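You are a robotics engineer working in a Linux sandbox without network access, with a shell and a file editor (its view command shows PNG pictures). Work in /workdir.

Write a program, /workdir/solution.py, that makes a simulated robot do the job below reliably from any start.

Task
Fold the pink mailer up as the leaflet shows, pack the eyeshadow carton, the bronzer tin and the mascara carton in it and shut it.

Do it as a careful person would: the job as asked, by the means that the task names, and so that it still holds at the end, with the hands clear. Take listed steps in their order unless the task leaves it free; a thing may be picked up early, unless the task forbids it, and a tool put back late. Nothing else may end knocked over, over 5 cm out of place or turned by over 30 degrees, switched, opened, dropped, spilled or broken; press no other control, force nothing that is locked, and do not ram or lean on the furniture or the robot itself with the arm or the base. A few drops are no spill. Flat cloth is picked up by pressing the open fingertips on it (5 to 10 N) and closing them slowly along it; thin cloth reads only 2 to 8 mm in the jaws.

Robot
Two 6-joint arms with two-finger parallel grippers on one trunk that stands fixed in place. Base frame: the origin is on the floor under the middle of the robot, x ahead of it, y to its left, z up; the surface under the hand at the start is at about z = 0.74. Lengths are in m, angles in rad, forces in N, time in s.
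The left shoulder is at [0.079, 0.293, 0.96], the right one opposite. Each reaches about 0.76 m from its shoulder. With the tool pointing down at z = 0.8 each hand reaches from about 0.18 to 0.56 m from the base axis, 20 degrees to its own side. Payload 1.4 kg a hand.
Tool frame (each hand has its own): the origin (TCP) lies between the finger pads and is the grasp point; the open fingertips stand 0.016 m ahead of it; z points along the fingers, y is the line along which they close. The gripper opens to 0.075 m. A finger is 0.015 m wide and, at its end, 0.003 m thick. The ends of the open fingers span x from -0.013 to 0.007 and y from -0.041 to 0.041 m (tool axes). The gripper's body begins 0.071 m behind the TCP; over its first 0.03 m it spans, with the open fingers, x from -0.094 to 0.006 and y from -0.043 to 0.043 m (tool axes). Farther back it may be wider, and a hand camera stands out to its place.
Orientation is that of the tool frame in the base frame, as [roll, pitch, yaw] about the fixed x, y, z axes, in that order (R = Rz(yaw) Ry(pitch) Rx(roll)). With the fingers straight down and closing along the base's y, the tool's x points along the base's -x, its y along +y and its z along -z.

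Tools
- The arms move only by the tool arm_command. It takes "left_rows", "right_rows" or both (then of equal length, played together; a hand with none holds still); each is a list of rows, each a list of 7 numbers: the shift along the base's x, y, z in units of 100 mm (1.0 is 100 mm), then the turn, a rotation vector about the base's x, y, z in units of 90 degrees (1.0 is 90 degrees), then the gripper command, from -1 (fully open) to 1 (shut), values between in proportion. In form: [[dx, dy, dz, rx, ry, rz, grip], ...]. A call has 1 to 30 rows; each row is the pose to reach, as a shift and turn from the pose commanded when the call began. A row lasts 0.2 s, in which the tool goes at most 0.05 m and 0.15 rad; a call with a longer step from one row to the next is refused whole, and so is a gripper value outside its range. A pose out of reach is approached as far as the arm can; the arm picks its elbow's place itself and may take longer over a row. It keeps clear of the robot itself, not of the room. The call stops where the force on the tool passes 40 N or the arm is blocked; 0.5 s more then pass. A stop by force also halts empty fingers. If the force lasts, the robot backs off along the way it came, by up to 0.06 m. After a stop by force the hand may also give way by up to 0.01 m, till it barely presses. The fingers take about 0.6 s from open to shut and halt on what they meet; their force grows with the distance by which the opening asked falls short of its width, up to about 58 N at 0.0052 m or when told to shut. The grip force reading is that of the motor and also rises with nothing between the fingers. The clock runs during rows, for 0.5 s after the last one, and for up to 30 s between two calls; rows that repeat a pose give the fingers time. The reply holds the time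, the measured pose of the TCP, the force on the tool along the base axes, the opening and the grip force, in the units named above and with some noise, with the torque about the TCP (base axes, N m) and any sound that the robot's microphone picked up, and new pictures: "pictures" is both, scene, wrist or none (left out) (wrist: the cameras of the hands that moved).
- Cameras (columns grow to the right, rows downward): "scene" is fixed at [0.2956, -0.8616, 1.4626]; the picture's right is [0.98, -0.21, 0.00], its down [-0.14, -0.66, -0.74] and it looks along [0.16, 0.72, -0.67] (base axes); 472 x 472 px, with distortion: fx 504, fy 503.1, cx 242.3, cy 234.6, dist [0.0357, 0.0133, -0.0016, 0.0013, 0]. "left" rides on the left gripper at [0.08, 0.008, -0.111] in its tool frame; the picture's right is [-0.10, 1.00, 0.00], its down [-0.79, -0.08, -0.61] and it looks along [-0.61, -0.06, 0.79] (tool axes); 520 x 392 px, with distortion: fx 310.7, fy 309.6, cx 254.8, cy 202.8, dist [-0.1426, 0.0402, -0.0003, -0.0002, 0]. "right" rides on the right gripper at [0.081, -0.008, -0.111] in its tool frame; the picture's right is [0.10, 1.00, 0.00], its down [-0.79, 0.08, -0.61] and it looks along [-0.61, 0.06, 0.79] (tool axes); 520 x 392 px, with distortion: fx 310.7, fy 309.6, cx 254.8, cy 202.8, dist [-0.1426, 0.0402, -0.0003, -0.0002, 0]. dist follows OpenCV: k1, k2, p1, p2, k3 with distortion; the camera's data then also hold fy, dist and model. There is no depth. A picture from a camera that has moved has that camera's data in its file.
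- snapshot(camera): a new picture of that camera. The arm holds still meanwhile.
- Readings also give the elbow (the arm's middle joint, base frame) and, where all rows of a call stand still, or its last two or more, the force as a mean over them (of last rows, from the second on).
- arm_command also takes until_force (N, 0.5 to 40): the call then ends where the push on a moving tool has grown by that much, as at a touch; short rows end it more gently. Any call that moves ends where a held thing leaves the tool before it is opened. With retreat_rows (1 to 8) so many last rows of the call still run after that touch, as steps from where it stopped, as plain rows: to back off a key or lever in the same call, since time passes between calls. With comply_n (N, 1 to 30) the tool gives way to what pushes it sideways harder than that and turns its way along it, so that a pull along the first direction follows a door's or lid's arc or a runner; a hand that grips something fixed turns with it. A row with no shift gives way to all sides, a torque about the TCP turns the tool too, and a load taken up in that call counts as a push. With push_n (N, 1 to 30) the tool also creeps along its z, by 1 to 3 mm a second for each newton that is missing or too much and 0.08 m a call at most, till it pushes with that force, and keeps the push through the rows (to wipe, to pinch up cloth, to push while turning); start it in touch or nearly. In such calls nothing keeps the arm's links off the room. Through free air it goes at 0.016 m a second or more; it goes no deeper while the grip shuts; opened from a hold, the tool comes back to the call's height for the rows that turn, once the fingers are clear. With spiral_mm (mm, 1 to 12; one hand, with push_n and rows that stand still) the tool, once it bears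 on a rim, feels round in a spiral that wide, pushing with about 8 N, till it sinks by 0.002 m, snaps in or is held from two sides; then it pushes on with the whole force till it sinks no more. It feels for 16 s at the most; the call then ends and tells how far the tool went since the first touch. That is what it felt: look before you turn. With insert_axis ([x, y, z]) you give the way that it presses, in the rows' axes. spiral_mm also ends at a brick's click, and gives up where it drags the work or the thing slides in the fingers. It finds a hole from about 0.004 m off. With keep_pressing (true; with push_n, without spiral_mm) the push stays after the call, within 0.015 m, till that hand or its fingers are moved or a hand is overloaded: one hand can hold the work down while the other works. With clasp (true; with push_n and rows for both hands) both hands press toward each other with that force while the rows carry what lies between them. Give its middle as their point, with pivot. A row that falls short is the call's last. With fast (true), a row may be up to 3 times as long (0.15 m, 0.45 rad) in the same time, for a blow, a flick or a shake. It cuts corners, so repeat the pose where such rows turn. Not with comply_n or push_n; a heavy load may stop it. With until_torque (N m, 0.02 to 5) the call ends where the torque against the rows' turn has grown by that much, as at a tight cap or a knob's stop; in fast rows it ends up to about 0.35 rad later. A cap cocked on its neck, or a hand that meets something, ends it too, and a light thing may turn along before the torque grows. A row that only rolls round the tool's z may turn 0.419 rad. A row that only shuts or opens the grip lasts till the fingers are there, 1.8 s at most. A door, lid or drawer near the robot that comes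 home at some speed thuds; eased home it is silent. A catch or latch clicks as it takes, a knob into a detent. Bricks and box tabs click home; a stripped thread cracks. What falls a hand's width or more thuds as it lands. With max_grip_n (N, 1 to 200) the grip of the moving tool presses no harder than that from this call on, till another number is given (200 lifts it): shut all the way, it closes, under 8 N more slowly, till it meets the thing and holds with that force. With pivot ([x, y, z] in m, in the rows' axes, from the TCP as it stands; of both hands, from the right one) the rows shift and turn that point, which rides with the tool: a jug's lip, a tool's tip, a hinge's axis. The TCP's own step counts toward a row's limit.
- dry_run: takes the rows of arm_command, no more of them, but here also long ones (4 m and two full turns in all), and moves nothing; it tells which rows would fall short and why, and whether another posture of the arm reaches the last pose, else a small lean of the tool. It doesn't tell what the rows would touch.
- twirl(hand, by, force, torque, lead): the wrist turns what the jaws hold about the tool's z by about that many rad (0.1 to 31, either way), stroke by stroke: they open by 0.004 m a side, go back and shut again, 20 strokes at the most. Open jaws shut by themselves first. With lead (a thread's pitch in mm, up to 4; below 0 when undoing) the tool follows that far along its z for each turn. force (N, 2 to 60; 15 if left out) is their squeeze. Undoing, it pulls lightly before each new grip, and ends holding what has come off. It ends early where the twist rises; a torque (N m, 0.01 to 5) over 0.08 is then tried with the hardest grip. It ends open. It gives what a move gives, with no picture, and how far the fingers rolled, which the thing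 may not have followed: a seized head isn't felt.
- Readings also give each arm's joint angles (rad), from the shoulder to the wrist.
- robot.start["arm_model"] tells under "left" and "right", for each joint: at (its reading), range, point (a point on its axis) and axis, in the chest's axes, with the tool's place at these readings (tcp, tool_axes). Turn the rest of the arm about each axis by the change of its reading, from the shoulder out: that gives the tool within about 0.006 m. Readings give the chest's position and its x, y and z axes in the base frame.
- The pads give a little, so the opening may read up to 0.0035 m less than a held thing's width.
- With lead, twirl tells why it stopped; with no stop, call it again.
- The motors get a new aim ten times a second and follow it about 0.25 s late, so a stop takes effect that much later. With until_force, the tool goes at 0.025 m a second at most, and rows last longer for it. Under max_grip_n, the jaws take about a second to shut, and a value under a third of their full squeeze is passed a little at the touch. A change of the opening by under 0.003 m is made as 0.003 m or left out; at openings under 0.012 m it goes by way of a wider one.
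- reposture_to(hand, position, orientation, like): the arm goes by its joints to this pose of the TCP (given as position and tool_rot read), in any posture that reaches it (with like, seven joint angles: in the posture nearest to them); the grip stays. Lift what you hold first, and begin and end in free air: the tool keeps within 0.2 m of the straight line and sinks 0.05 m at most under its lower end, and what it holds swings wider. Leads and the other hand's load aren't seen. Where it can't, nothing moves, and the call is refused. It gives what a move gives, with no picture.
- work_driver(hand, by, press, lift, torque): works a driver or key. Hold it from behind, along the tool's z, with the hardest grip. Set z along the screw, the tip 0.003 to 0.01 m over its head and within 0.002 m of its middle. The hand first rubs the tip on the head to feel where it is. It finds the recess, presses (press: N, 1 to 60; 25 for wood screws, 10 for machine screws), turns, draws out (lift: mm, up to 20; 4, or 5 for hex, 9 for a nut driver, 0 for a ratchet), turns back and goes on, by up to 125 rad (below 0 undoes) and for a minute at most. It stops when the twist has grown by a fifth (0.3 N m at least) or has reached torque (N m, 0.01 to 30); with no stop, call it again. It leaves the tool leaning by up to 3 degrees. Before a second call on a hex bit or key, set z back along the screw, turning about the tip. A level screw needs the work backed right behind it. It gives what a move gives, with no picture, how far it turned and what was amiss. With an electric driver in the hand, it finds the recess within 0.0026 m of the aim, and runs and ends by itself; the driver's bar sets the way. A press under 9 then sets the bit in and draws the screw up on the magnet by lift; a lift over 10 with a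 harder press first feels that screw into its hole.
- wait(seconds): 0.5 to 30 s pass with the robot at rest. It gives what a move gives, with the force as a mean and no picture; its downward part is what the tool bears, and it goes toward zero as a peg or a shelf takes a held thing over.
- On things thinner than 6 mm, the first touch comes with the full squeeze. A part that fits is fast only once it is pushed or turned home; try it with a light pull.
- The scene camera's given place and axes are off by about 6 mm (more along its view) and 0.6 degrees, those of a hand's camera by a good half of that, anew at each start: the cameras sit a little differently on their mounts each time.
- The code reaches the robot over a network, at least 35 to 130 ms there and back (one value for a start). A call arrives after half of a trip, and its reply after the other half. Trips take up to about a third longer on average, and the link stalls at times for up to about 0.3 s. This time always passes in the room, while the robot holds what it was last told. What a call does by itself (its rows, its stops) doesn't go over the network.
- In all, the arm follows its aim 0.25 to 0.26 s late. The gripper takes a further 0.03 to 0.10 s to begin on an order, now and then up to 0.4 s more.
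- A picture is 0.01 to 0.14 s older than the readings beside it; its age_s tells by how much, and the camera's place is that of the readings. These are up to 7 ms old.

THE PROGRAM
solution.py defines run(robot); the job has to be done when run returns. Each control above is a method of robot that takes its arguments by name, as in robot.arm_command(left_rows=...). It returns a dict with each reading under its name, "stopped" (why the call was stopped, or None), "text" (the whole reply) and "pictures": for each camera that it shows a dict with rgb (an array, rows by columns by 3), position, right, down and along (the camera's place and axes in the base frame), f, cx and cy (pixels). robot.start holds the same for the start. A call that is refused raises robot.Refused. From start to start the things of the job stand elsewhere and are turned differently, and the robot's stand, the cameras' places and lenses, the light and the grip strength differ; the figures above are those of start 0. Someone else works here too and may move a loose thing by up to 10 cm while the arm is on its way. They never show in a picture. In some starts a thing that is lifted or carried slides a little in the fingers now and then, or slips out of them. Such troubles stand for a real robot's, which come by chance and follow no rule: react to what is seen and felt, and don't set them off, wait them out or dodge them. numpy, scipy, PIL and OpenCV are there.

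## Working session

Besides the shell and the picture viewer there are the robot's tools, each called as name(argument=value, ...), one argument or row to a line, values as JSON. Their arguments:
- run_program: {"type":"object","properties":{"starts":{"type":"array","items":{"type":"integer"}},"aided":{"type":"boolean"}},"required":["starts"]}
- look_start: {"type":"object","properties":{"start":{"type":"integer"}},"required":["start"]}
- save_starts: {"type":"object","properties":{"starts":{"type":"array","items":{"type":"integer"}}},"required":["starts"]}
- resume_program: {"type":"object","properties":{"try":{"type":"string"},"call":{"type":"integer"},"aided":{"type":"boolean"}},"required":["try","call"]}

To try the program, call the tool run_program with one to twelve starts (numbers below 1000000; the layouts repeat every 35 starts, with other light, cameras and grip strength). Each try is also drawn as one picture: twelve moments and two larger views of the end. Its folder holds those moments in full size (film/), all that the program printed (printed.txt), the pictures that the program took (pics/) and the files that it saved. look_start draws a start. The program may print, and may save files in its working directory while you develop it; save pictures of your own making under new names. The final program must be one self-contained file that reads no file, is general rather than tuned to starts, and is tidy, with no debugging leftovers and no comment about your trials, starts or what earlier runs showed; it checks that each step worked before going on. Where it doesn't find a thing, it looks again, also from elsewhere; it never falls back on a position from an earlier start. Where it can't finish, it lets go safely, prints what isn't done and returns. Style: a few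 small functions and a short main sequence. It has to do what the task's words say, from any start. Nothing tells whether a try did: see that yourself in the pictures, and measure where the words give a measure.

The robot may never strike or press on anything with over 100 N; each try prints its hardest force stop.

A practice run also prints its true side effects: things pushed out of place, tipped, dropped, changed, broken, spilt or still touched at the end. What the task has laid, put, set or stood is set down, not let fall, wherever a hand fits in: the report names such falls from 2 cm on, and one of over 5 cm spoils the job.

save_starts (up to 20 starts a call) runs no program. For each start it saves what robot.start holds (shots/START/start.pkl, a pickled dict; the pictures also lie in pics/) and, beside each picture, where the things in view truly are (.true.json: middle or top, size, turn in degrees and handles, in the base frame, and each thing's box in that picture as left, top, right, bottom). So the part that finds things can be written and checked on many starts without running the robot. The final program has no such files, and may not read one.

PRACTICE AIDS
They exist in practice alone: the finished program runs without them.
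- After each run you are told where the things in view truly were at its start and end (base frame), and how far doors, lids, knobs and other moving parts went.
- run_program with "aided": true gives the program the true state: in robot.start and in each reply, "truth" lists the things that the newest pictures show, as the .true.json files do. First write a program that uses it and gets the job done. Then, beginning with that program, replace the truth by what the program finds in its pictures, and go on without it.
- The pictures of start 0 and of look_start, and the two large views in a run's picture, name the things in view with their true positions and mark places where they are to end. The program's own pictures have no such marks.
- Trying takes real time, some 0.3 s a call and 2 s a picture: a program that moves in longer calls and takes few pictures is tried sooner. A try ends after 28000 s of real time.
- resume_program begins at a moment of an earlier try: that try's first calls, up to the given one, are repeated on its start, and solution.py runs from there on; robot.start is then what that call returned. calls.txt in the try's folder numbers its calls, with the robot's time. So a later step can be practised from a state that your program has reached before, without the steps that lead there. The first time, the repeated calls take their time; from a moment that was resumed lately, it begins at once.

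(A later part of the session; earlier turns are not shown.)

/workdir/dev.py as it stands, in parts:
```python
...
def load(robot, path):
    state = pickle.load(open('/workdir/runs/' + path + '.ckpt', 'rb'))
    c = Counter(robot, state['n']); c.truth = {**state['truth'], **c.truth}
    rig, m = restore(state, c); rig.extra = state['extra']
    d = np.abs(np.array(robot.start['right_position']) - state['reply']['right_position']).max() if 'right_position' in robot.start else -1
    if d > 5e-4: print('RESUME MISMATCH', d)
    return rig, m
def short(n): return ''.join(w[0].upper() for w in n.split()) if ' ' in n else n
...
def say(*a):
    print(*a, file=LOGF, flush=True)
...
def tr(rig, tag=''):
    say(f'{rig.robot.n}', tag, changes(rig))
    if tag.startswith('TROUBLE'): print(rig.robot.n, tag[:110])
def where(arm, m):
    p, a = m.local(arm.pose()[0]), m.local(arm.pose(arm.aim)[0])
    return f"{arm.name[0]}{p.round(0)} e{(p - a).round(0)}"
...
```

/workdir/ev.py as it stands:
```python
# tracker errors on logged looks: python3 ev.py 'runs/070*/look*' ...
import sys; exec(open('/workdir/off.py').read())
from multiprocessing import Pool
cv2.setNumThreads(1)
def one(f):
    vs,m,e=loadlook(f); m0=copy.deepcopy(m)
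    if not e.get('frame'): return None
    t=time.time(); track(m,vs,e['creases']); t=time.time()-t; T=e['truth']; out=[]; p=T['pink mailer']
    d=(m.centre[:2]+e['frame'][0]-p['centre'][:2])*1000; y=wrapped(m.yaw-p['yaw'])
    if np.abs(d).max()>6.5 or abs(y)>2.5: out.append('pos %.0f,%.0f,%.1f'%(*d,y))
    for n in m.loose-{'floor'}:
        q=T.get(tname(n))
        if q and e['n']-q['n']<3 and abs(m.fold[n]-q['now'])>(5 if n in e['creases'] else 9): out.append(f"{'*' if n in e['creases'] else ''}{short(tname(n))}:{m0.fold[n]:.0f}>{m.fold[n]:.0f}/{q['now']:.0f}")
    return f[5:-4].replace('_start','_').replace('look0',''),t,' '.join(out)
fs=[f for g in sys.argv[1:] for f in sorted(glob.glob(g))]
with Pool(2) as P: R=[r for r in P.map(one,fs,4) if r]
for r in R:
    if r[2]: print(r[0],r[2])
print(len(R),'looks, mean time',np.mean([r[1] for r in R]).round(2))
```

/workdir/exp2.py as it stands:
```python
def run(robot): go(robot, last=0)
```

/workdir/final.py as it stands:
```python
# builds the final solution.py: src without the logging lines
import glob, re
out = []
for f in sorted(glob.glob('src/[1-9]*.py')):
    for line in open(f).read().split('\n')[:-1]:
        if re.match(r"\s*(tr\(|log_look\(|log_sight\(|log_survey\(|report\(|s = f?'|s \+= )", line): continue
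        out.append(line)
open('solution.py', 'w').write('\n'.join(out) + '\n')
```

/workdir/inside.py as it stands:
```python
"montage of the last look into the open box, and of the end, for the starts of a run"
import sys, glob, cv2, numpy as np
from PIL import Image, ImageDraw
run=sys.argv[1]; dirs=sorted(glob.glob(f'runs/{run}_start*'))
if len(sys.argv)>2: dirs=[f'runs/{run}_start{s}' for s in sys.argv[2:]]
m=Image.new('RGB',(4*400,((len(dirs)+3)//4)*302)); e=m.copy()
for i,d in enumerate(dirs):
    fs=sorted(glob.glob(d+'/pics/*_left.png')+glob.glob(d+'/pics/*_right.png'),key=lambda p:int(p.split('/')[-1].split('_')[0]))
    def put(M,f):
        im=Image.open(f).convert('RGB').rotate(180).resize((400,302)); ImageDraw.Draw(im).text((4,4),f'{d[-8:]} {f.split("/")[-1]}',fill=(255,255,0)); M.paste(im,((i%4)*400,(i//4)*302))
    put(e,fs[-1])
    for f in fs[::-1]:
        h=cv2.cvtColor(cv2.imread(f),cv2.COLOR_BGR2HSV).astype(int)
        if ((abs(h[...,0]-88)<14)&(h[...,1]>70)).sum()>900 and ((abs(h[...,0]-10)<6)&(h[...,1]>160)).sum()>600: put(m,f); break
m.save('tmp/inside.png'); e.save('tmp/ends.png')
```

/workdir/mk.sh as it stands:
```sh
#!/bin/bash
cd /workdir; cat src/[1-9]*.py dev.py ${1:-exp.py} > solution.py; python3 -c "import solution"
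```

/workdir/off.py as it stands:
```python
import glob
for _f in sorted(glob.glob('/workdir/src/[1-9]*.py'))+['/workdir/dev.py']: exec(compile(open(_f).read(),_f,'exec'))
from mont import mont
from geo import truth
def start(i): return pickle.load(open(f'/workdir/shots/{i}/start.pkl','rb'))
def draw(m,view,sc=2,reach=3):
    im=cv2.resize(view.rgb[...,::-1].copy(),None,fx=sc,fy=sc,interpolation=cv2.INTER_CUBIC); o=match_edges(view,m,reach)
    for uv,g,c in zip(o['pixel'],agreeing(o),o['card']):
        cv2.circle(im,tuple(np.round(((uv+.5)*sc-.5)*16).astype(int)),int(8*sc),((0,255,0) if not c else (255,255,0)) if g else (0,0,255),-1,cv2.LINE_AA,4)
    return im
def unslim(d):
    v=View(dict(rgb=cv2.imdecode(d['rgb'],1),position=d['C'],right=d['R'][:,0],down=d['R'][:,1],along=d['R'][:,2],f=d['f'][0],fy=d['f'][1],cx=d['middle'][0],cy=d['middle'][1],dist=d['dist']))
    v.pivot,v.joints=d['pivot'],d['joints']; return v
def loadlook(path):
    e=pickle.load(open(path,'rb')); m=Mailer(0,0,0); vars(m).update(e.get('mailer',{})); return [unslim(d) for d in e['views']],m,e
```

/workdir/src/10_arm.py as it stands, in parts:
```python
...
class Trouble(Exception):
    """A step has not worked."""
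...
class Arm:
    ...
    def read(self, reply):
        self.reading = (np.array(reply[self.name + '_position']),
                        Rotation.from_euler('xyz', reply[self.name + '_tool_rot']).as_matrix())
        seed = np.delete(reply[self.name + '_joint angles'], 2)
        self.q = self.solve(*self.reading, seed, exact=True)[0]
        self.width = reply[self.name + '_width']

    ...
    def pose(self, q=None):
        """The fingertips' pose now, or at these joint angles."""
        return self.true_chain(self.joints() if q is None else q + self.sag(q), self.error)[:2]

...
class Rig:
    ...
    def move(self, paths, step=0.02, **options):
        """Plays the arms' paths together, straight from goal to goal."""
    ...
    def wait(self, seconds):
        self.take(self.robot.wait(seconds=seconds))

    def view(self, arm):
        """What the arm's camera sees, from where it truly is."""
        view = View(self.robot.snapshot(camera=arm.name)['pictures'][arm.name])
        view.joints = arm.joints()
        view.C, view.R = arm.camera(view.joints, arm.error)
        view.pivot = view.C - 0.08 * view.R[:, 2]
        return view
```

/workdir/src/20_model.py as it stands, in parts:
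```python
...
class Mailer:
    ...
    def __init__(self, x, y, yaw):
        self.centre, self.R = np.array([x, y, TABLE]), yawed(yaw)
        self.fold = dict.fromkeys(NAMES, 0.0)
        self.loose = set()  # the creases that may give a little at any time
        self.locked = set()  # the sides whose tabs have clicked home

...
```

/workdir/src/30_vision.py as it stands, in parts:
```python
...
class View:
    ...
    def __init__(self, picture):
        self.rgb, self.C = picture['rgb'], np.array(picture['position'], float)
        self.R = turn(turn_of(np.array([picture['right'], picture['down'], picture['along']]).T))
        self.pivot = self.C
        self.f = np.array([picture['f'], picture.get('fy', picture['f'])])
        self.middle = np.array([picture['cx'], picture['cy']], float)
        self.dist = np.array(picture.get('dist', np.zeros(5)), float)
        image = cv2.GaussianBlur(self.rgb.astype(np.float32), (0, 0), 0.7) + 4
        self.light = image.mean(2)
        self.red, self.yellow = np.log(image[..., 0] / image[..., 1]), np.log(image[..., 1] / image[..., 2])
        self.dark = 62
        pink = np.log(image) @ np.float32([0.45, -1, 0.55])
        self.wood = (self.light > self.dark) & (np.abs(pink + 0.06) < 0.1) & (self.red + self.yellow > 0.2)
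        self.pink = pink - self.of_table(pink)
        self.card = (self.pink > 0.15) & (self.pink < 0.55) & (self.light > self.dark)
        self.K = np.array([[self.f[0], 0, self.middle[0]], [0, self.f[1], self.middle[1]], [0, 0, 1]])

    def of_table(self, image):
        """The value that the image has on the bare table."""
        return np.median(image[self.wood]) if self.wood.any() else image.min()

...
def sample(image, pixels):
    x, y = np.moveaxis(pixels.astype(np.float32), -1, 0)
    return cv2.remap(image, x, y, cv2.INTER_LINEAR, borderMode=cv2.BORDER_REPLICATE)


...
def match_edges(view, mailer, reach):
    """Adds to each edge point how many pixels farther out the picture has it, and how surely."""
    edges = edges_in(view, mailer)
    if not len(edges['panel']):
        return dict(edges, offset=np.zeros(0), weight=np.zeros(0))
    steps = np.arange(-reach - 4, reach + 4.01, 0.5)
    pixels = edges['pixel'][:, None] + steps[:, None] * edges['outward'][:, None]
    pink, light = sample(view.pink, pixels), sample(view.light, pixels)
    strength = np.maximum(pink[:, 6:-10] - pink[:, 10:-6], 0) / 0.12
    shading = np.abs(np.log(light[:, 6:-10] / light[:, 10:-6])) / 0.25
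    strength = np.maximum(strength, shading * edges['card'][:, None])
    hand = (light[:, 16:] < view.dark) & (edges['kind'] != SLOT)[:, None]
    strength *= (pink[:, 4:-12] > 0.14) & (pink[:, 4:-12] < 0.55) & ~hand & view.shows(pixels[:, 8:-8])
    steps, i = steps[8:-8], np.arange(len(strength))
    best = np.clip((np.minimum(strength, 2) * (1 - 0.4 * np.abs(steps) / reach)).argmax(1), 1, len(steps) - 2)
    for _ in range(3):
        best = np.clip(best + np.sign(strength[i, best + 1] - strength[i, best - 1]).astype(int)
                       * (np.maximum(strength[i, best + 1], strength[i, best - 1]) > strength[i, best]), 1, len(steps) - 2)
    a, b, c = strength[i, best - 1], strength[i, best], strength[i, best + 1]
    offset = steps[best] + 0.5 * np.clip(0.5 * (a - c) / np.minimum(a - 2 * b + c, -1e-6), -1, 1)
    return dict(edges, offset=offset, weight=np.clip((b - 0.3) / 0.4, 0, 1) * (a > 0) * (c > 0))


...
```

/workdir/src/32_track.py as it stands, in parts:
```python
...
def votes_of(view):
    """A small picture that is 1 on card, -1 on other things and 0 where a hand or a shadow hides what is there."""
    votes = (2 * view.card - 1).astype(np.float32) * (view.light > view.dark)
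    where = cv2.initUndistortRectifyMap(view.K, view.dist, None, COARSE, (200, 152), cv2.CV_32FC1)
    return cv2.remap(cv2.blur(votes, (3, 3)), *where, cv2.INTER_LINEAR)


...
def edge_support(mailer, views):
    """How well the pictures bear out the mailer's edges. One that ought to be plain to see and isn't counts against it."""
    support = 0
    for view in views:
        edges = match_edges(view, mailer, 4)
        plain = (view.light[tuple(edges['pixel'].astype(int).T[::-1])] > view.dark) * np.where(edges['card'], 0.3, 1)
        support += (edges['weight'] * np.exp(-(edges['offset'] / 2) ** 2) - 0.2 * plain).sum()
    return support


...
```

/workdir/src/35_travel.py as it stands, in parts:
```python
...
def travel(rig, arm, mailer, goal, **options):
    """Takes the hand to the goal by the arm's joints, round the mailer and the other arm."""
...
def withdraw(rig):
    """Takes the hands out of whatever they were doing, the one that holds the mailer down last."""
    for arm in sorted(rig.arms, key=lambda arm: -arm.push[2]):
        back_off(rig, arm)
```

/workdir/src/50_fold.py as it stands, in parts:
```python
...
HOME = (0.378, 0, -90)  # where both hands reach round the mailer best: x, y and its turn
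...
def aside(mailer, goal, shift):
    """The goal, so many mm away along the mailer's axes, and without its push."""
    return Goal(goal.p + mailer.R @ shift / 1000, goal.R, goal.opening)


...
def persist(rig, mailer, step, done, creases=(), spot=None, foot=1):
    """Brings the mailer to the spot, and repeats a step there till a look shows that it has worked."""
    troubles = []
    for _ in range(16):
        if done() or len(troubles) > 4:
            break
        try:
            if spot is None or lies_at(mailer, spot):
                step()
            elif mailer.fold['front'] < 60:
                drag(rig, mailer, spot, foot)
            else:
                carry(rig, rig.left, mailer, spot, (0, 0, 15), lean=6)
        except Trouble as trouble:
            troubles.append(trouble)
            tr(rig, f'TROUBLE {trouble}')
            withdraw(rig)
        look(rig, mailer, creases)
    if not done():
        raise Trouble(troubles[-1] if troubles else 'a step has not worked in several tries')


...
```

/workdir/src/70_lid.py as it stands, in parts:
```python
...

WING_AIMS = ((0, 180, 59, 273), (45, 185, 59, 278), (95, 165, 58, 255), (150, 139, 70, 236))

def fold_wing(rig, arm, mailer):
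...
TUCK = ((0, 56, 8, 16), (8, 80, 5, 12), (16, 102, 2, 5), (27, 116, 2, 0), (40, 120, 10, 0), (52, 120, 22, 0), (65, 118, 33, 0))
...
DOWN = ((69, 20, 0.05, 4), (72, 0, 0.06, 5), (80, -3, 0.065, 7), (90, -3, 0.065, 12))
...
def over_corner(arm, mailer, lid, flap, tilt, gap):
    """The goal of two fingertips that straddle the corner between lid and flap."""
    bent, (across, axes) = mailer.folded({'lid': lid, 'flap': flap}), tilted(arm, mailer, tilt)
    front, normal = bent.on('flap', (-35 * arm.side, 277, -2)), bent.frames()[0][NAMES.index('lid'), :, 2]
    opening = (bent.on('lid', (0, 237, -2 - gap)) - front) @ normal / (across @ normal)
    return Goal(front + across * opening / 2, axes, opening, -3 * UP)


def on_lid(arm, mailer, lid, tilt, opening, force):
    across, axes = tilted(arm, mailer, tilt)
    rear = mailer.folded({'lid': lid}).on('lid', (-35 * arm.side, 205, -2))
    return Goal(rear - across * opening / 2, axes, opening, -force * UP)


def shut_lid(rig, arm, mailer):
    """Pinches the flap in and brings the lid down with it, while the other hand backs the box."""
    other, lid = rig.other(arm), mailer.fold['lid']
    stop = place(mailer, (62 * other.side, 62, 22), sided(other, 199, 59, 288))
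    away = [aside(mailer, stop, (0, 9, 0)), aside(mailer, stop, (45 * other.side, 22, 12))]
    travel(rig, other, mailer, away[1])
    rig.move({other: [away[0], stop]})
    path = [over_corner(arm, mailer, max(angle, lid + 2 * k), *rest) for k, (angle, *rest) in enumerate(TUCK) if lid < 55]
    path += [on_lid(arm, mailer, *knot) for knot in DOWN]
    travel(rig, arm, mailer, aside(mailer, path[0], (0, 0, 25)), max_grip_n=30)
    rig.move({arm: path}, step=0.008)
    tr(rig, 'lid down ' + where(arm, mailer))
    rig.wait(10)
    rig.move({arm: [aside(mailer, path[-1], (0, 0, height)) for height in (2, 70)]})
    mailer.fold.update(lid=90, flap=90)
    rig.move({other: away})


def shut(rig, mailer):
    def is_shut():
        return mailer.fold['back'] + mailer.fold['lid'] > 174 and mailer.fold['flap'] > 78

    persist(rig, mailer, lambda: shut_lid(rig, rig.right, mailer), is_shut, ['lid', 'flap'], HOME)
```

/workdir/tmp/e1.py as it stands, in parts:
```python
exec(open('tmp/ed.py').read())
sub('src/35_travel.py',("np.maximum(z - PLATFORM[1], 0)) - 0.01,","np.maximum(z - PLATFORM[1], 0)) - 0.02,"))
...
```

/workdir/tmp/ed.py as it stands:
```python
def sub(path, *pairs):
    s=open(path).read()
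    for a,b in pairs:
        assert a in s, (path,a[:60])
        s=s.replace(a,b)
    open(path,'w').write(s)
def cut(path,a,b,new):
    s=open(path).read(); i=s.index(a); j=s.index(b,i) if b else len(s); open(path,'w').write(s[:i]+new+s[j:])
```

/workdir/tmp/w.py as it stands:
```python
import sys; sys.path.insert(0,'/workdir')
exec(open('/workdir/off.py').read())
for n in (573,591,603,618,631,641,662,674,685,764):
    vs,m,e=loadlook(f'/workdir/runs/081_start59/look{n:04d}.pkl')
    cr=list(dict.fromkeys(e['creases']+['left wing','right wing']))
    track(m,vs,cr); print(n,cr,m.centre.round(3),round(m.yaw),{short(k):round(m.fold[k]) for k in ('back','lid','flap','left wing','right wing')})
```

View /workdir/tmp/v.png

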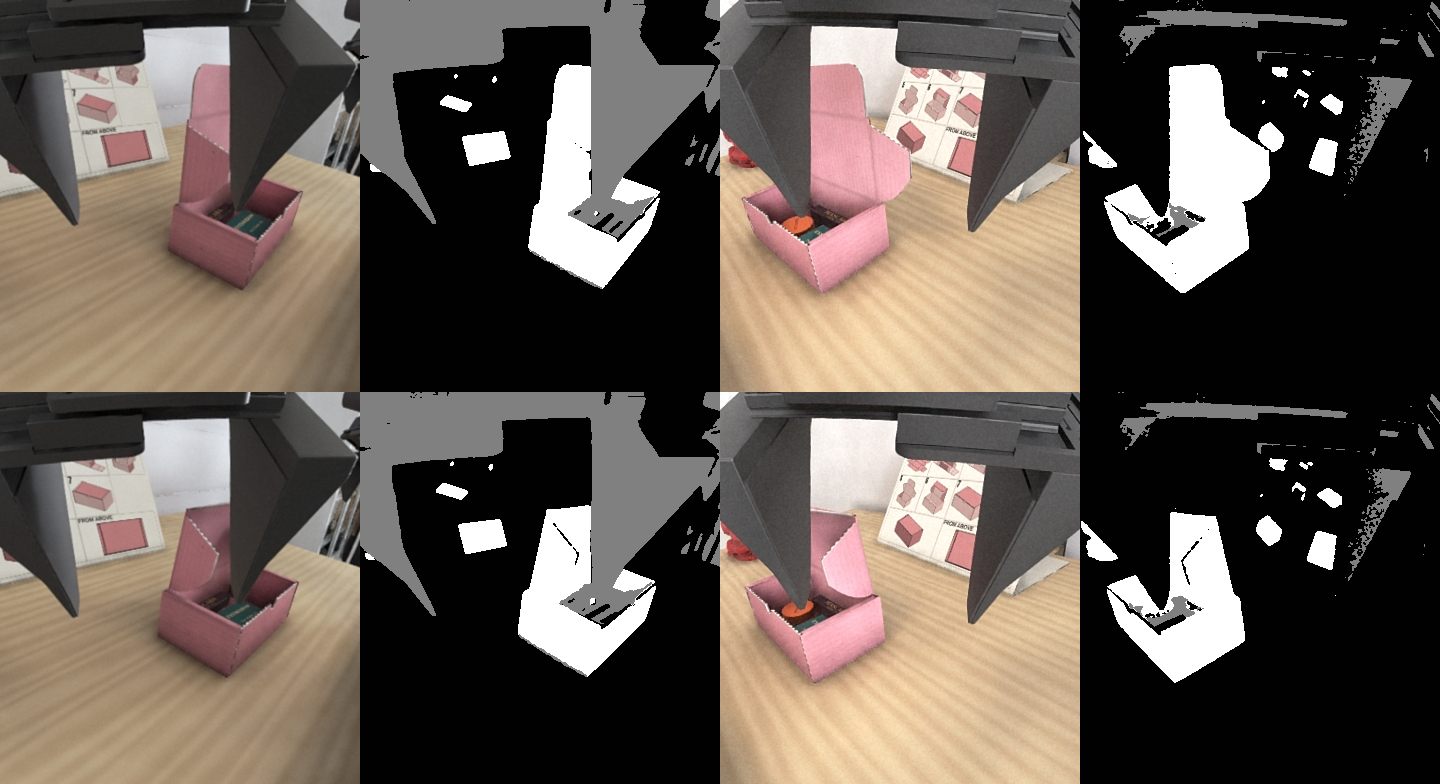

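```bash
cd /workdir && nproc && cp -r src tmp/src_v2a && sed -i 's/with Pool(2)/with Pool(int(os.environ.get("NP",2)))/' ev.py && mkdir -p tmp/old && sed 's#/workdir/src/#/workdir/tmp/src_v2a/#' off.py > tmp/old/off.py && sed 's#/workdir/off.py#/workdir/tmp/old/off.py#; s#^import sys;#import sys; sys.path.insert(0,"/workdir");#' ev.py > tmp/old/ev.py && python3 - <<'EOF'
exec(open('tmp/ed.py').read())
sub('src/30_vision.py',
("""        self.dark = 62
        pink = np.log(image) @ np.float32([0.45, -1, 0.55])
        self.wood = (self.light > self.dark) & (np.abs(pink + 0.06) < 0.1) & (self.red + self.yellow > 0.2)
        self.pink = pink - self.of_table(pink)
        self.card = (self.pink > 0.15) & (self.pink < 0.55) & (self.light > self.dark)
""",
"""        pink, warmth, lit = np.log(image) @ np.float32([0.45, -1, 0.55]), self.red + self.yellow, self.light > 62
        self.wood = lit & (np.abs(pink + 0.06) < 0.1) & (warmth > 0.2)
        self.pink = pink - self.of_table(pink)
        self.card = lit & (self.pink > 0.15) & (self.pink < 0.55)
        grey = (self.light < 0.65 * self.of_table(self.light)) & (warmth < self.of_table(warmth) - 0.22) & ~self.card
        self.hidden = (grey | ~lit).astype(np.float32)  # by a hand or a shadow
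"""),
("hand = (light[:, 16:] < view.dark) &","hand = (sample(view.hidden, pixels[:, 16:]) > 0.5) &"))
sub('src/32_track.py',
("(2 * view.card - 1).astype(np.float32) * (view.light > view.dark)","(2 * view.card - 1).astype(np.float32) * (1 - view.hidden)"),
("(view.light[tuple(edges['pixel'].astype(int).T[::-1])] > view.dark) *","(1 - view.hidden[tuple(edges['pixel'].astype(int).T[::-1])]) *"))
EOF
grep -n "dark" src/*.py | cut -c1-160; cd tmp; python3 w.py; cd ..; ls runs/07[4-6]_start*/look* | wc -l
(OMP_NUM_THREADS=1 OPENBLAS_NUM_THREADS=1 NP=2 python3 ev.py 'runs/07[4-6]*/look*' 'runs/084*/look*' > tmp/ev_new.txt 2>&1; OMP_NUM_THREADS=1 OPENBLAS_NUM_THREADS=1 NP=2 python3 tmp/old/ev.py 'runs/07[4-6]*/look*' 'runs/084*/look*' > tmp/ev_old.txt 2>&1) > /dev/null 2>&1 &
```

```text
2
src/30_vision.py:198:    """The pixel of an open finger's end, which stands dark against what lies behind it, or None."""
573 ['right wing', 'left wing'] [0.379 0.001 0.74 ] -90 {'back': 91, 'lid': -3, 'flap': 0, 'LW': 73, 'RW': 96}
591 ['lid', 'flap', 'left wing', 'right wing'] [0.38  0.001 0.74 ] -92 {'back': 90, 'lid': -1, 'flap': 57, 'LW': 72, 'RW': 96}
603 ['lid', 'flap', 'left wing', 'right wing'] [ 0.3   -0.006  0.74 ] -92 {'back': 88, 'lid': 15, 'flap': 54, 'LW': 62, 'RW': 60}
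618 ['lid', 'flap', 'left wing', 'right wing'] [ 0.318 -0.082  0.74 ] -82 {'back': 89, 'lid': 8, 'flap': 117, 'LW': 78, 'RW': 96}
631 ['lid', 'flap', 'left wing', 'right wing'] [ 0.339 -0.057  0.74 ] -90 {'back': 90, 'lid': 9, 'flap': 77, 'LW': 79, 'RW': 97}
641 ['lid', 'flap', 'left wing', 'right wing'] [ 0.377 -0.014  0.74 ] -90 {'back': 88, 'lid': 10, 'flap': 127, 'LW': 79, 'RW': 97}
662 ['lid', 'flap', 'left wing', 'right wing'] [ 0.38  -0.003  0.74 ] -90 {'back': 87, 'lid': 13, 'flap': 125, 'LW': 79, 'RW': 88}
674 ['lid', 'flap', 'left wing', 'right wing'] [ 0.294 -0.006  0.74 ] -90 {'back': 88, 'lid': 11, 'flap': 66, 'LW': 78, 'RW': 78}
685 ['lid', 'flap', 'left wing', 'right wing'] [0.379 0.001 0.74 ] -90 {'back': 87, 'lid': 14, 'flap': 124, 'LW': 78, 'RW': 106}
764 ['lid', 'flap', 'left wing', 'right wing'] [ 0.301 -0.004  0.74 ] -91 {'back': 88, 'lid': 18, 'flap': 54, 'LW': 58, 'RW': 55}
755
```

```bash
cd /workdir && sleep 20 && python3 - <<'EOF'
exec(open('tmp/ed.py').read())
sub('src/20_model.py',("# the sides whose tabs have clicked home","# the sides and the lid, once they have been heard or felt to go home"))
sub('src/70_lid.py',
("""WING_AIMS = (""","""WINGS = ('left wing', 'right wing')
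WING_AIMS = ("""),
("""    path = [over_corner(arm, mailer, max(angle, lid + 2 * k), *rest) for k, (angle, *rest) in enumerate(TUCK) if lid < 55]
    path += [on_lid(arm, mailer, *knot) for knot in DOWN]
    travel(rig, arm, mailer, aside(mailer, path[0], (0, 0, 25)), max_grip_n=30)
    rig.move({arm: path}, step=0.008)
    tr(rig, 'lid down ' + where(arm, mailer))
    rig.wait(10)
""",
"""    tuck = [over_corner(arm, mailer, max(angle, lid + 2 * k), *rest) for k, (angle, *rest) in enumerate(TUCK) if lid < 55]
    path = tuck[5:] + [on_lid(arm, mailer, *knot) for knot in DOWN]
    travel(rig, arm, mailer, aside(mailer, (tuck or path)[0], (0, 0, 25)), max_grip_n=30)
    if tuck and not gets_down(rig, arm, tuck[:5]) and lid < 25:
        mailer.fold.update(dict.fromkeys(WINGS, 70), flap=70)
        raise Trouble('a wing of the lid catches on its side wall')
    if not gets_down(rig, arm, path):
        raise Trouble('the lid does not go down')
    rig.wait(10)
"""),
("""    mailer.fold.update(lid=90, flap=90)
""","""    mailer.fold.update(lid=90, flap=90)
    mailer.locked.add('lid')
"""),
("""def shut_lid(rig, arm, mailer):""",
'''def gets_down(rig, arm, path):
    """Takes the hand along the path, and tells whether it has come as low as the path ends."""
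    rig.move({arm: path}, step=0.008, rest=1)
    tr(rig, f'lid down {((arm.pose()[0] - path[-1].p) * 1000).round()}')
    return arm.pose()[0][2] < path[-1].p[2] + 0.009


def shut_lid(rig, arm, mailer):'''),
("""    def is_shut():
        return mailer.fold['back'] + mailer.fold['lid'] > 174 and mailer.fold['flap'] > 78

    persist(rig, mailer, lambda: shut_lid(rig, rig.right, mailer), is_shut, ['lid', 'flap'], HOME)""",
'''    """Shuts the lid, after bending a wing in again that stands out too far to pass its side wall."""
    def step():
        for arm in rig.arms:
            if mailer.fold[arm.name + ' wing'] < 82:
                return fold_wing(rig, arm, mailer)
        shut_lid(rig, rig.right, mailer)

    def is_shut():
        return 'lid' in mailer.locked and mailer.fold['back'] + mailer.fold['lid'] > 174 and mailer.fold['flap'] > 78

    look(rig, mailer, WINGS)
    mailer.loose -= set(WINGS)
    persist(rig, mailer, step, is_shut, ['lid', 'flap'], HOME)'''))
EOF
cat > exp3.py <<'EOF'
def run(robot):
    global look
    rig, m = load(robot, '081_start59/s10')
    real = look
    def blind(rig, m, creases=(), arms=()):
        real(rig, m, creases, arms)
        say('  seen', {short(k): round(m.fold[k]) for k in ('back', 'lid', 'flap', *WINGS)})
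        if creases is WINGS: m.fold.update(dict.fromkeys(WINGS, 90))
    look = blind
    try: shut(rig, m); print('DONE')
    except Trouble as t: print('FAILED', t); withdraw(rig)
EOF
./mk.sh exp3.py
```

```text
(no output)
```

resume_program(
  try="081_start59",
  call=640,
  aided=true,
)

```text
start 59: the program ran to its end; ended at 1714 s after 58 calls; force stops 0; side effects: none; picture: runs/085_start59/film.png
truly, at the start (base frame, m): pink mailer middle [0.324, -0.085, 0.741], turned -91.0 degrees; eyeshadow carton middle [0.242, 0.227, 0.748], turned 122.0 degrees; pink mailer inside top [0.328, -0.085, 0.743], turned -91.0 degrees; bronzer tin middle [0.369, 0.342, 0.748], turned -96.0 degrees; mascara carton middle [0.388, -0.487, 0.749], turned 164.0 degrees; pink mailer right outer wall middle [0.322, -0.219, 0.741], turned to -0.0 degrees (shut 90.0, open 0.0); pink mailer right front ear middle [0.232, -0.204, 0.741], turned to -0.0 degrees (shut 90.0, open 0.0); pink mailer right wall top middle [0.322, -0.258, 0.741], turned to 0.0 degrees (shut 90.0, open 0.0); pink mailer front wall middle [0.232, -0.084, 0.741], turned to 0.0 degrees (shut 90.0, open 0.0); pink mailer left front ear middle [0.235, 0.036, 0.741], turned to -0.0 degrees (shut 90.0, open 0.0); pink mailer left wall top middle [0.326, 0.087, 0.741], turned to 0.0 degrees (shut 90.0, open 0.0); pink mailer left outer wall middle [0.326, 0.049, 0.741], turned to -0.0 degrees (shut 90.0, open 0.0); pink mailer left inner wall middle [0.326, 0.126, 0.741], turned to 0.0 degrees (shut 90.0, open 0.0); pink mailer right inner wall middle [0.321, -0.296, 0.741], turned to 0.0 degrees (shut 90.0, open 0.0); pink mailer right back ear middle [0.413, -0.207, 0.741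], turned to 0.0 degrees (shut 90.0, open 0.0); pink mailer back wall middle [0.416, -0.087, 0.741], turned to -0.0 degrees (shut 90.0, open 0.0)
truly, at the end (base frame, m): pink mailer right wall top middle [0.367, -0.107, 0.813], turned to 90.1 degrees (shut 90.0, open 0.0); pink mailer left wall top middle [0.371, 0.083, 0.813], turned to 89.8 degrees (shut 90.0, open 0.0); pink mailer right outer wall middle [0.367, -0.11, 0.777], turned to 89.6 degrees (shut 90.0, open 0.0); pink mailer left outer wall middle [0.371, 0.087, 0.777], turned to 89.6 degrees (shut 90.0, open 0.0); pink mailer right inner wall middle [0.367, -0.103, 0.778], turned to 89.3 degrees (shut 90.0, open 0.0); pink mailer right lid wing middle [0.369, -0.097, 0.784], turned to 94.4 degrees (shut 90.0, open 0.0); pink mailer left inner wall middle [0.371, 0.08, 0.778], turned to 89.6 degrees (shut 90.0, open 0.0); pink mailer lid middle [0.369, -0.012, 0.81], turned to 91.3 degrees (shut 90.0, open 0.0); pink mailer front wall middle [0.312, -0.01, 0.777], turned to 89.3 degrees (shut 90.0, open 0.0); red t-shirt middle [0.502, 0.514, 0.783], its own corners (two of the hem, then the upper outer ends) [[0.51, 0.42, 0.743], [0.484, 0.524, 0.742], [0.632, 0.433, 0.752], [0.443, 0.445, 0.741]], the middle of its top edge [0.534, 0.624, 0.745], 12% lying open
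truly, parts that move: pink mailer right outer wall turns from 90 (shut) to 0 (open) degrees: -0 at the start, -0 to 89.6 on the way, 89.6 at the end; pink mailer right front ear turns from 90 (shut) to 0 (open) degrees: -0 at the start, -0 to -0 on the way, -0 at the end; pink mailer right wall top turns from 90 (shut) to 0 (open) degrees: 0 at the start, 0 to 90.2 on the way, 90.1 at the end; pink mailer front wall turns from 90 (shut) to 0 (open) degrees: 0 at the start, 0 to 90.3 on the way, 89.3 at the end; pink mailer left front ear turns from 90 (shut) to 0 (open) degrees: -0 at the start, -0 to -0 on the way, -0 at the end; pink mailer left wall top turns from 90 (shut) to 0 (open) degrees: 0 at the start, 0 to 89.9 on the way, 89.8 at the end; pink mailer left outer wall turns from 90 (shut) to 0 (open) degrees: -0 at the start, -0 to 89.6 on the way, 89.6 at the end; pink mailer left inner wall turns from 90 (shut) to 0 (open) degrees: 0 at the start, 0 to 89.6 on the way, 89.6 at the end
597 TROUBLE a wing of the lid catches on its side wall
DONE
```

```bash
cd /workdir; cut -c1-170 runs/085_start59/log.txt; wc -l tmp/ev_new.txt tmp/ev_old.txt
```

```text
593 == 380,1,-92 err -1,1,0.4 | @387,-7,0,-92,0 FW=90 LBE=90 LIW=90 LLW=74 LOW=90 LWT=90 RIW=89 RLW=94 ROW=90 RWT=90 TF=57 eyes=382,-37,11,-94,0 bron=384,37,11,-127,0 mas
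  seen {'back': 90, 'lid': -1, 'flap': 57, 'LW': 72, 'RW': 96}
597 lid down [16. -1. 13.] @383,-7,0,-91,0 BW=91 lid=17 TF=131 eyes=379,-37,11,-92,0 bron=380,37,11,-125,0 masc=428,-6,12,-91,0
597 TROUBLE a wing of the lid catches on its side wall 
608 == 372,-6,-92 err 0,-0,0.9 FW:96/90 RLW:70/94 LLW:70/75 | @378,-13,0,-93,0 lid=6 TF=77 eyes=373,-43,11,-94,0 bron=377,32,11,-127,0 masc=423,-14,12,-93,0
  seen {'back': 92, 'lid': 6, 'flap': 77, 'LW': 70, 'RW': 70}
614 left wing l[-51.  30. 117.] e[-2.  2. -0.] BW=89 LLW=151 lid=2
622 == 372,-6,-92 err -0,-0,0.5 TF:119/75 RLW:70/94 | LLW=92 TF=75
  seen {'back': 90, 'lid': 4, 'flap': 119, 'LW': 90, 'RW': 70}
628 right wing r[ 50.  35. 120.] e[0. 1. 1.] @376,-13,0,-93,0 RLW=158 eyes=371,-43,11,-94,0 bron=375,32,11,-127,0 masc=420,-13,12,-93,0
636 == 370,-8,-92 err -1,-2,0.7 TF:125/66 RLW:90/94 | RLW=94 TF=66
  seen {'back': 90, 'lid': 3, 'flap': 125, 'LW': 90, 'RW': 90}
640 lid down [ 6. -3.  6.] @374,-13,0,-92,0 BW=91 lid=28 TF=126 eyes=369,-43,11,-93,0 bron=372,32,11,-127,0 masc=418,-13,12,-92,0
642 lid down [ 7. -4. -2.] @369,-12,0,-91,0 lid=91 TF=88 eyes=365,-44,11,-92,0 bron=368,32,11,-126,0 masc=414,-12,12,-91,0
649 == 363,-5,-91 err -1,-0,0.4 FW:99/89 lid:86/91 RLW:90/94 | 
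  seen {'back': 93, 'lid': 86, 'flap': 124, 'LW': 90, 'RW': 90}
0 tmp/ev_new.txt
0 totalwc: tmp/ev_old.txt: No such file or directory
```

```bash
cd /workdir && python3 - <<'EOF'
exec(open('tmp/ed.py').read())
sub('src/70_lid.py',("tuck[5:]","tuck[6:]"),("tuck[:5]","tuck[:6]"),("path[-1].p[2] + 0.009","path[-1].p[2] + 0.012"))
EOF
for d in runs/07[4-6]_start*; do echo -n "${d:14}:$(grep -cE '^[0-9]+ down ' $d/log.txt) "; done; echo; sed -n '/^def crack_front/,/^def start_back/p' src/50_fold.py; grep -hE '^[0-9]+ down ' runs/076_start{11,14,18,20,44}/log.txt | cut -c1-150
```

```text
1:3 16:4 25:3 27:5 31:2 6:4 2:3 3:4 5:4 51:4 60:3 7:2 8:3 9:3 11:2 12:3 13:3 14:3 18:3 20:2 21:2 39:4 44:3 50:3 
def crack_front(rig, arm, mailer):
    """Starts the front wall's crease: one fingertip holds the floor down while the other one lifts the wall's edge."""
    heel = np.array([22 * arm.side, 16.5 - 70.7 * cos(mailer.fold['front']), CARD])

    def goal(lean, up=0, press=0, width=None, short=0):
        axes = turn([-np.radians(lean), 0, 0]) @ sided(arm, 0, 0, 0)
        across = (width or 75) / 2 * np.array([0, -cos(lean), sin(lean)])
        goal = place(mailer, heel + across + (0, -short, up), axes, SHUT if width else OPEN, -press * UP)
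        return goal._replace(at=-axes.T @ across / 1000)

    travel(rig, arm, mailer, goal(-6, 80, short=7), max_grip_n=11)
    rig.move({arm: [goal(-6, 15, short=7), goal(-6, 5, 2, short=7)]}, step=0.01)
    for short in range(-3, -18, -3):  # till the outer fingertip, which drags on the table, is at the edge
        rig.move({arm: [goal(-6, 5, 2, short=short)]}, step=0.005)
        if mailer.local(arm.pose()[0])[1] > heel[1] - 34.5:
            break
    rig.move({arm: [goal(-2.5, 0, 4, short=short), goal(-2.5, 0, 20, short=-3)]}, step=0.005)
    s = f'down {short} ' + where(arm, mailer)
    rig.move({arm: [goal(-2.5, 0, 20, 75, -3)]}, rest=6)
    width = arm.width * 1000
    s += f' shut {width:.1f} ' + where(arm, mailer)
    rig.move({arm: [goal(lean, 0, 20 - lean / 7, width, -3) for lean in (0, 12, 24, 33)]}, step=0.012)
    tr(rig, s + f' > w {arm.width * 1000:.1f} ' + where(arm, mailer))
    rig.wait(7)
    rig.move({arm: [goal(17, 0, 14, width), goal(17, 0, 6)]}, rest=2)
    rig.move({arm: [goal(11, 8), goal(0, 70)]})
    mailer.fold['front'] += 15


def fold_front(rig, arm, mailer):
    """Pushes the front wall up and well over, so that it springs back to upright."""
    def goal(angle, force=0):
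        v, lean, gap = between(angle, ((20, -120, 6, 25), (75, -108, 25, 0), (150, -108, 15, 0)))
        axes = facing((-0.45 * arm.side, sin(lean), -cos(lean)), (arm.side, 0, 0))
        goal = behind(mailer, {'front': angle}, 'front', (55 * arm.side, v), axes, force, gap)
        goal.p[2] = max(goal.p[2], TABLE + 0.005)
        return goal

    start = mailer.fold['front']
    hold = take_hold(rig, rig.other(arm), mailer, (-50 * arm.side, 30), sided(arm, 0, 22, -115), force=21)
    travel(rig, arm, mailer, aside(mailer, goal(start), (0, -10, 90)), max_grip_n=30)
    rig.move({arm: [aside(mailer, goal(start), (0, -10, 0)), goal(start)]})
    path = [goal(max(angle, start))._replace(push=mailer.R @ (0, 4, up)) for angle, up in ((0, 2.5), (38, 3), (52, 2))]
    push_along(rig, arm, path + [goal(angle, 3.5) for angle in (70, 90, 110, 130)] + [goal(140, 4), goal(152, 12)], hold)
    tr(rig, 'front ' + where(arm, mailer))
    rig.wait(10)
    path = [goal(angle) for angle in (130, 110, 90, 72)]
    push_along(rig, arm, path + [aside(mailer, path[-1], (0, -10, 90))], hold)
    mailer.fold.update({'front': 88, 'left front ear': -28, 'right front ear': -28})
    let_go(rig, rig.other(arm), hold)


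def raise_front(rig, mailer, foot):
    def step():
        if mailer.fold['front'] < 23:
            crack_front(rig, rig.right, mailer)
        else:
            fold_front(rig, rig.left, mailer)

    persist(rig, mailer, step, lambda: mailer.fold['front'] > 68, ['front', 'left front ear', 'right front ear'], flat_spot(foot), foot)


def on_flap(mailer, angle, force=0):
    axes = aimed(*between(angle, ((95, 178, 59, 268), (130, 225, 38, 310))))
    return behind(mailer, {'back': angle, 'lid': 7 * force}, 'flap', (62, 254), axes, force)


def hold_left_side(rig, mailer):
    return take_hold(rig, rig.left, mailer, (-210, 0), aimed(0, 0, -90), 0.055)


def get_under_flap(rig, mailer, spot):
    """The left hand raises the blank's far end, so that the right one gets a fingertip under it."""
    left, right = rig.arms
    if mailer.fold['back'] < 10:
        first = on_flap(mailer.laid(*spot).folded({'floor': 0}), 1.5)
        under = [aside(mailer.laid(*spot), first, shift) for shift in ((60, 0, 70), (50, 0, 0), (0, 0, 0))]
        carry(rig, left, mailer, spot, (0, 16, 125), meanwhile=under)
        look(rig, mailer, arms=[left])
    else:
        hold = hold_left_side(rig, mailer)
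        first = on_flap(mailer, mailer.fold['back'] - 7)
        travel(rig, right, mailer, aside(mailer, first, (70, 0, 20)), max_grip_n=30)
        rig.move({right: [first, on_flap(mailer, mailer.fold['back'])]})
        let_go(rig, left, hold)


def start_back(rig, mailer):
120 down -3 r[ 25. -88.   2.] e[3. 1. 0.] shut 72.4 r[ 25. -87.   1.] e[3. 2. 0.] > w 67.2 r[ 25. -83.  23.] e[ 3. -2.  0.] @365,5,0,-117,0 FW=35
150 down -3 r[ 21. -83.   1.] e[-1.  2. -0.] shut 74.4 r[ 21. -83.   1.] e[-1.  2. -0.] > w 64.1 r[ 20. -80.  22.] e[-2. -1. -1.] @374,1,0,-117,0 FW=5
111 down -9 r[ 23. -86.   1.] e[ 1.  2. -1.] shut 74.2 r[ 23. -86.   1.] e[ 1.  2. -1.] > w 32.5 r[ 20. -73.  12.] e[ -2.  10. -11.] @386,-10,1,-122,0
126 down -12 r[ 23. -83.   1.] e[ 1.  5. -1.] shut 73.5 r[ 23. -84.   1.] e[ 1.  4. -1.] > w 67.5 r[ 21. -80.  22.] e[-1.  2. -1.] @389,-11,0,-122,0 F
141 down -12 r[ 24. -84.   1.] e[ 2.  2. -1.] shut 72.4 r[ 24. -84.   1.] e[ 2.  1. -1.] > w 64.8 r[ 22. -81.  22.] e[ 0. -2. -1.] @392,-12,0,-122,0 F
121 down -15 r[ 24. -86.   1.] e[ 2.  2. -0.] shut 73.6 r[ 24. -87.   1.] e[ 2.  2. -0.] > w 48.8 r[ 22. -77.  17.] e[-0.  5. -6.] @378,-3,1,-118,0 FW
137 down -15 r[ 23. -85.   1.] e[ 1.  3. -0.] shut 73.3 r[ 23. -86.   1.] e[ 1.  2. -0.] > w 65.9 r[ 22. -81.  22.] e[ 0.  0. -1.] @377,0,0,-118,0 FW=
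153 down -15 r[ 25. -83.   1.] e[ 3.  2. -1.] shut 71.5 r[ 24. -84.   1.] e[ 2.  1. -1.] > w 62.8 r[ 23. -80.  21.] e[ 1. -3. -1.] @381,-2,0,-118,0 FW
118 down -15 r[ 20. -83.   1.] e[-2.  6. -0.] shut 67.7 r[ 20. -85.   1.] e[-2.  3. -0.] > w 67.3 r[ 19. -79.  21.] e[-3.  0. -0.] @390,0,0,-133,0 FW=
133 down -12 r[ 22. -83.   1.] e[ 0.  2. -0.] shut 73.3 r[ 22. -83.   1.] e[ 0.  2. -0.] > w 60.7 r[ 21. -80.  23.] e[-1. -2. -0.] @394,-3,0,-133,0 FW
92 down -6 r[ 23. -86.   0.] e[ 1.  3. -1.] shut 72.2 r[ 23. -87.  -0.] e[ 1.  1. -1.] > w 42.1 r[ 23. -76.  15.] e[ 1.  5. -8.] FW=2
104 down -3 r[ 23. -87.   1.] e[ 1.  1. -1.] shut 72.2 r[ 23. -88.   1.] e[ 1.  0. -1.] > w 67.1 r[ 23. -84.  22.] e[ 1. -2. -1.] @391,0,0,-118,0 FW=4
117 down -6 r[ 22. -82.   0.] e[ 0.  2. -1.] shut 70.2 r[ 23. -82.  -0.] e[ 1.  3. -1.] > w 56.6 r[ 23. -78.  19.] e[ 1. -1. -3.] @393,-1,0,-118,0 FW=
```

```bash
cd /workdir && for i in $(seq 56); do [ -s tmp/ev_new.txt ] && break; sleep 10; done; cat tmp/ev_new.txt | tr '\n' ';' | cut -c1-3000
```

```text
074_1/226 *RFE:90>100/94;074_1/247 LFE:93>88/74;074_27/327 *LBE:90>104/96 LFE:94>89/75;074_27/338 RFE:94>89/75 *RBE:90>101/94;074_27/348 RFE:89>87/75;074_27/359 RFE:87>87/75;074_27/367 RFE:87>87/77 LFE:82>85/75;074_27/378 RFE:87>87/77 LFE:85>85/75;074_27/591 *lid:90>86/91;074_31/271 *LBE:90>100/94 LFE:95>91/75;074_31/282 *RBE:90>107/100 LFE:91>85/75;074_31/292 RBE:107>109/100;074_6/284 *LBE:90>105/96 LFE:94>90/75;074_6/295 RFE:93>90/75 LFE:90>86/75;074_6/305 RFE:89>88/75 LFE:86>85/75;074_6/316 RFE:88>88/75 LFE:85>85/75;074_6/324 RFE:88>88/78 LFE:85>85/75;074_6/335 LFE:85>85/75;074_6/379 *LOW:90>82/90;074_6/514 *RLW:90>99/93;074_6/528 *RLW:90>100/94;074_6/572 *lid:90>86/91;075_2/259 *LBE:90>102/96 LFE:93>87/74;075_2/270 RFE:93>91/80;075_2/299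 LFE:82>84/74;075_2/310 LFE:84>84/74;075_2/538 *TF:57>78/55;075_2/550 *lid:90>86/91;075_3/324 *LBE:90>100/94 LFE:92>85/73;075_3/335 *RBE:90>105/100;075_3/364 LFE:82>83/73;075_3/375 LFE:83>83/73;075_3/596 *TF:57>80/57;075_3/608 *lid:90>86/91;075_5/251 *LBE:90>101/96 LFE:95>91/75;075_5/262 LFE:91>84/75;075_5/283 LFE:83>84/75;075_5/291 LFE:84>86/75;075_5/321 LFE:84>84/75;075_51/323 *LBE:90>101/94 LFE:94>90/80;075_51/363 LFE:88>91/80;075_51/374 LFE:91>91/80;075_51/392 LFE:90>90/80;075_51/608 *lid:90>86/91;075_60/208 *LFE:-28>-9/-14;075_60/298 *LBE:90>99/92 LFE:94>89/75;075_60/309 RFE:97>96/77 LFE:89>85/75;075_60/319 RFE:96>94/77 LFE:86>84/75;075_60/330 RFE:94>94/77 LFE:84>86/75;075_60/338 RFE:94>91/79 LFE:86>87/75;075_60/349 RFE:91>88/79 LFE:87>87/75;075_60/357 LFE:87>86/77;075_60/367 LFE:86>86/77;075_60/568 *lid:90>86/92;075_7/284 LFE:96>92/76;075_7/295 *RBE:90>104/99 LFE:93>88/76;075_7/305 LFE:89>87/76;075_7/316 LFE:87>87/76;075_7/324 LFE:87>88/76;075_7/335 LFE:88>88/76;075_8/250 *LBE:90>101/94 LFE:94>87/74;075_8/290 LFE:81>84/74;075_8/301 LFE:84>84/74;075_8/514 *lid:90>86/91;075_9/208 *LBE:90>100/94 LFE:94>94/83;075_9/219 LFE:94>93/83;075_9/230 LFE:93>93/83;075_9/240 LFE:93>93/83;075_9/250 LFE:92>93/83;075_9/260 LFE:93>93/83;075_9/270 LFE:93>93/83;075_9/280 LFE:93>93/83;075_9/290 LFE:93>93/83;075_9/300 LFE:93>93/83;075_9/310 LFE:93>93/83;075_9/320 LFE:92>92/83;075_9/330 LFE:92>92/83;075_9/340 LFE:92>92/83;076_11/258 LFE:95>91/76;076_11/269 LFE:91>87/76;076_11/280 RFE:92>88/78;076_11/309 LFE:85>86/76;076_11/320 LFE:86>85/76;076_11/328 LFE:85>86/76;076_11/339 LFE:86>86/76;076_12/240 *LBE:90>104/96 LFE:95>90/76;076_12/251 LFE:90>86/76;076_12/262 RFE:93>91/74;076_12/273 RFE:91>88/74;076_12/284 RFE:88>88/74;076_12/292 RFE:88>87/78;076_12/376 *ROW:90>95/90;076_13/299 *LBE:90>102/96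 LFE:93>87/75;076_13/310 LFE:87>84/75;076_13/643 *LLW:90>86/93;076_13/668 *RLW:90>118/102;076_13/686 RLW:118>115/96;076_13/698 RLW:115>112/96;076_13/710 RLW:112>110/96;076_13/722 RLW:110>109/96;076_13/734 RLW:109>107/96;076_14/249 *LBE:90>104/99 LFE:94>92/82;076_14/260 LFE:93>94/82;076_14/271 RFE:97>97/75 *RBE:90>101/94 LFE:94>93/82;076_14/282 RFE:97>96/75 LFE:93>93/82;076_14/293 RFE:96>96/75 LFE:93>95/82;076_14/301 RFE:96>95/77 LFE:95>96/8
```

```bash
cd /workdir && sed -i 's/for _ in range(16):\n        if done/X/' src/50_fold.py && python3 - <<'EOF'
exec(open('tmp/ed.py').read())
sub('src/50_fold.py',("    for _ in range(16):\n        if done()","    for _ in range(22):\n        if done()"))
EOF
for i in $(seq 56); do [ -s tmp/ev_old.txt ] && break; sleep 10; done; cat > tmp/cmp.py <<'EOF'
import re
def rd(f):
    o={}
    for l in open(f):
        k,*r=l.split()
        r=[x for i,x in enumerate(r) if not re.match(r'[LR]FE:',x)]
        if r and '/' in k: o[k]=' '.join(r)
    return o
a,b=rd('/workdir/tmp/ev_old.txt'),rd('/workdir/tmp/ev_new.txt')
print(len(a),len(b))
num=lambda s:[int(x) for x in re.findall(r'>(-?\d+)',s)]
for k in sorted({*a,*b}):
    x,y=a.get(k,''),b.get(k,'')
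    big=lambda s:'pos' in s or any(abs(int(p)-int(q))>8 for p,q in re.findall(r'>(-?\d+)/(-?\d+)',s))
    if big(x) or big(y): print(k,'|',x,'|',y)
EOF
python3 tmp/cmp.py; tail -1 tmp/ev_old.txt tmp/ev_new.txt 2>/dev/null || tail -qn1 tmp/ev_old.txt tmp/ev_new.txt
```

```text
0 48
074_31/292 |  | RBE:107>109/100
074_6/284 |  | *LBE:90>105/96
075_2/538 |  | *TF:57>78/55
075_3/596 |  | *TF:57>80/57
076_13/668 |  | *RLW:90>118/102
076_13/686 |  | RLW:118>115/96
076_13/698 |  | RLW:115>112/96
076_13/710 |  | RLW:112>110/96
076_13/722 |  | RLW:110>109/96
076_13/734 |  | RLW:109>107/96
757 looks, mean time 2.01
```

```bash
cd /workdir; pgrep -af ev.py | head -3; for i in $(seq 55); do [ -s tmp/ev_old.txt ] && break; sleep 10; done; python3 tmp/cmp.py; tail -qn1 tmp/ev_old.txt tmp/ev_new.txt; grep -n "range(22)" src/50_fold.py
```

```text
51 48
074_31/292 | RBE:107>110/100 | RBE:107>109/100
074_6/284 | *LBE:90>105/96 | *LBE:90>105/96
075_2/538 | *TF:57>78/55 | *TF:57>78/55
075_3/596 | *TF:57>80/57 | *TF:57>80/57
076_13/668 | *RLW:90>118/102 | *RLW:90>118/102
076_13/686 | RLW:118>115/96 | RLW:118>115/96
076_13/698 | RLW:115>112/96 | RLW:115>112/96
076_13/710 | RLW:112>110/96 | RLW:112>110/96
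076_13/722 | RLW:110>109/96 | RLW:110>109/96
076_13/734 | RLW:109>107/96 | RLW:109>107/96
076_44/502 | *TF:57>76/56 | 
084_59/562 | *LLW:90>121/92 | 
084_59/576 | *LLW:121>124/74 | 
757 looks, mean time 1.8
757 looks, mean time 2.01
116:    for _ in range(22):
```

```bash
cd /workdir; echo "def run(robot): go(robot)" > exp2.py; python3 final.py && cp solution.py tmp/final_v2.py && ./mk.sh exp2.py && tail -2 solution.py
```

```text
    return f"w{arm.width*1000:.1f} a{a:.1f} b{b:.1f} u{98.3+71.1*cos(a)+6.7*cos(a+b)+72*cos(a+b+c):.1f} z{71.1*sin(a)+6.7*sin(a+b)+72*sin(a+b+c):.1f} c{rig.clicks}"
def run(robot): go(robot)
```

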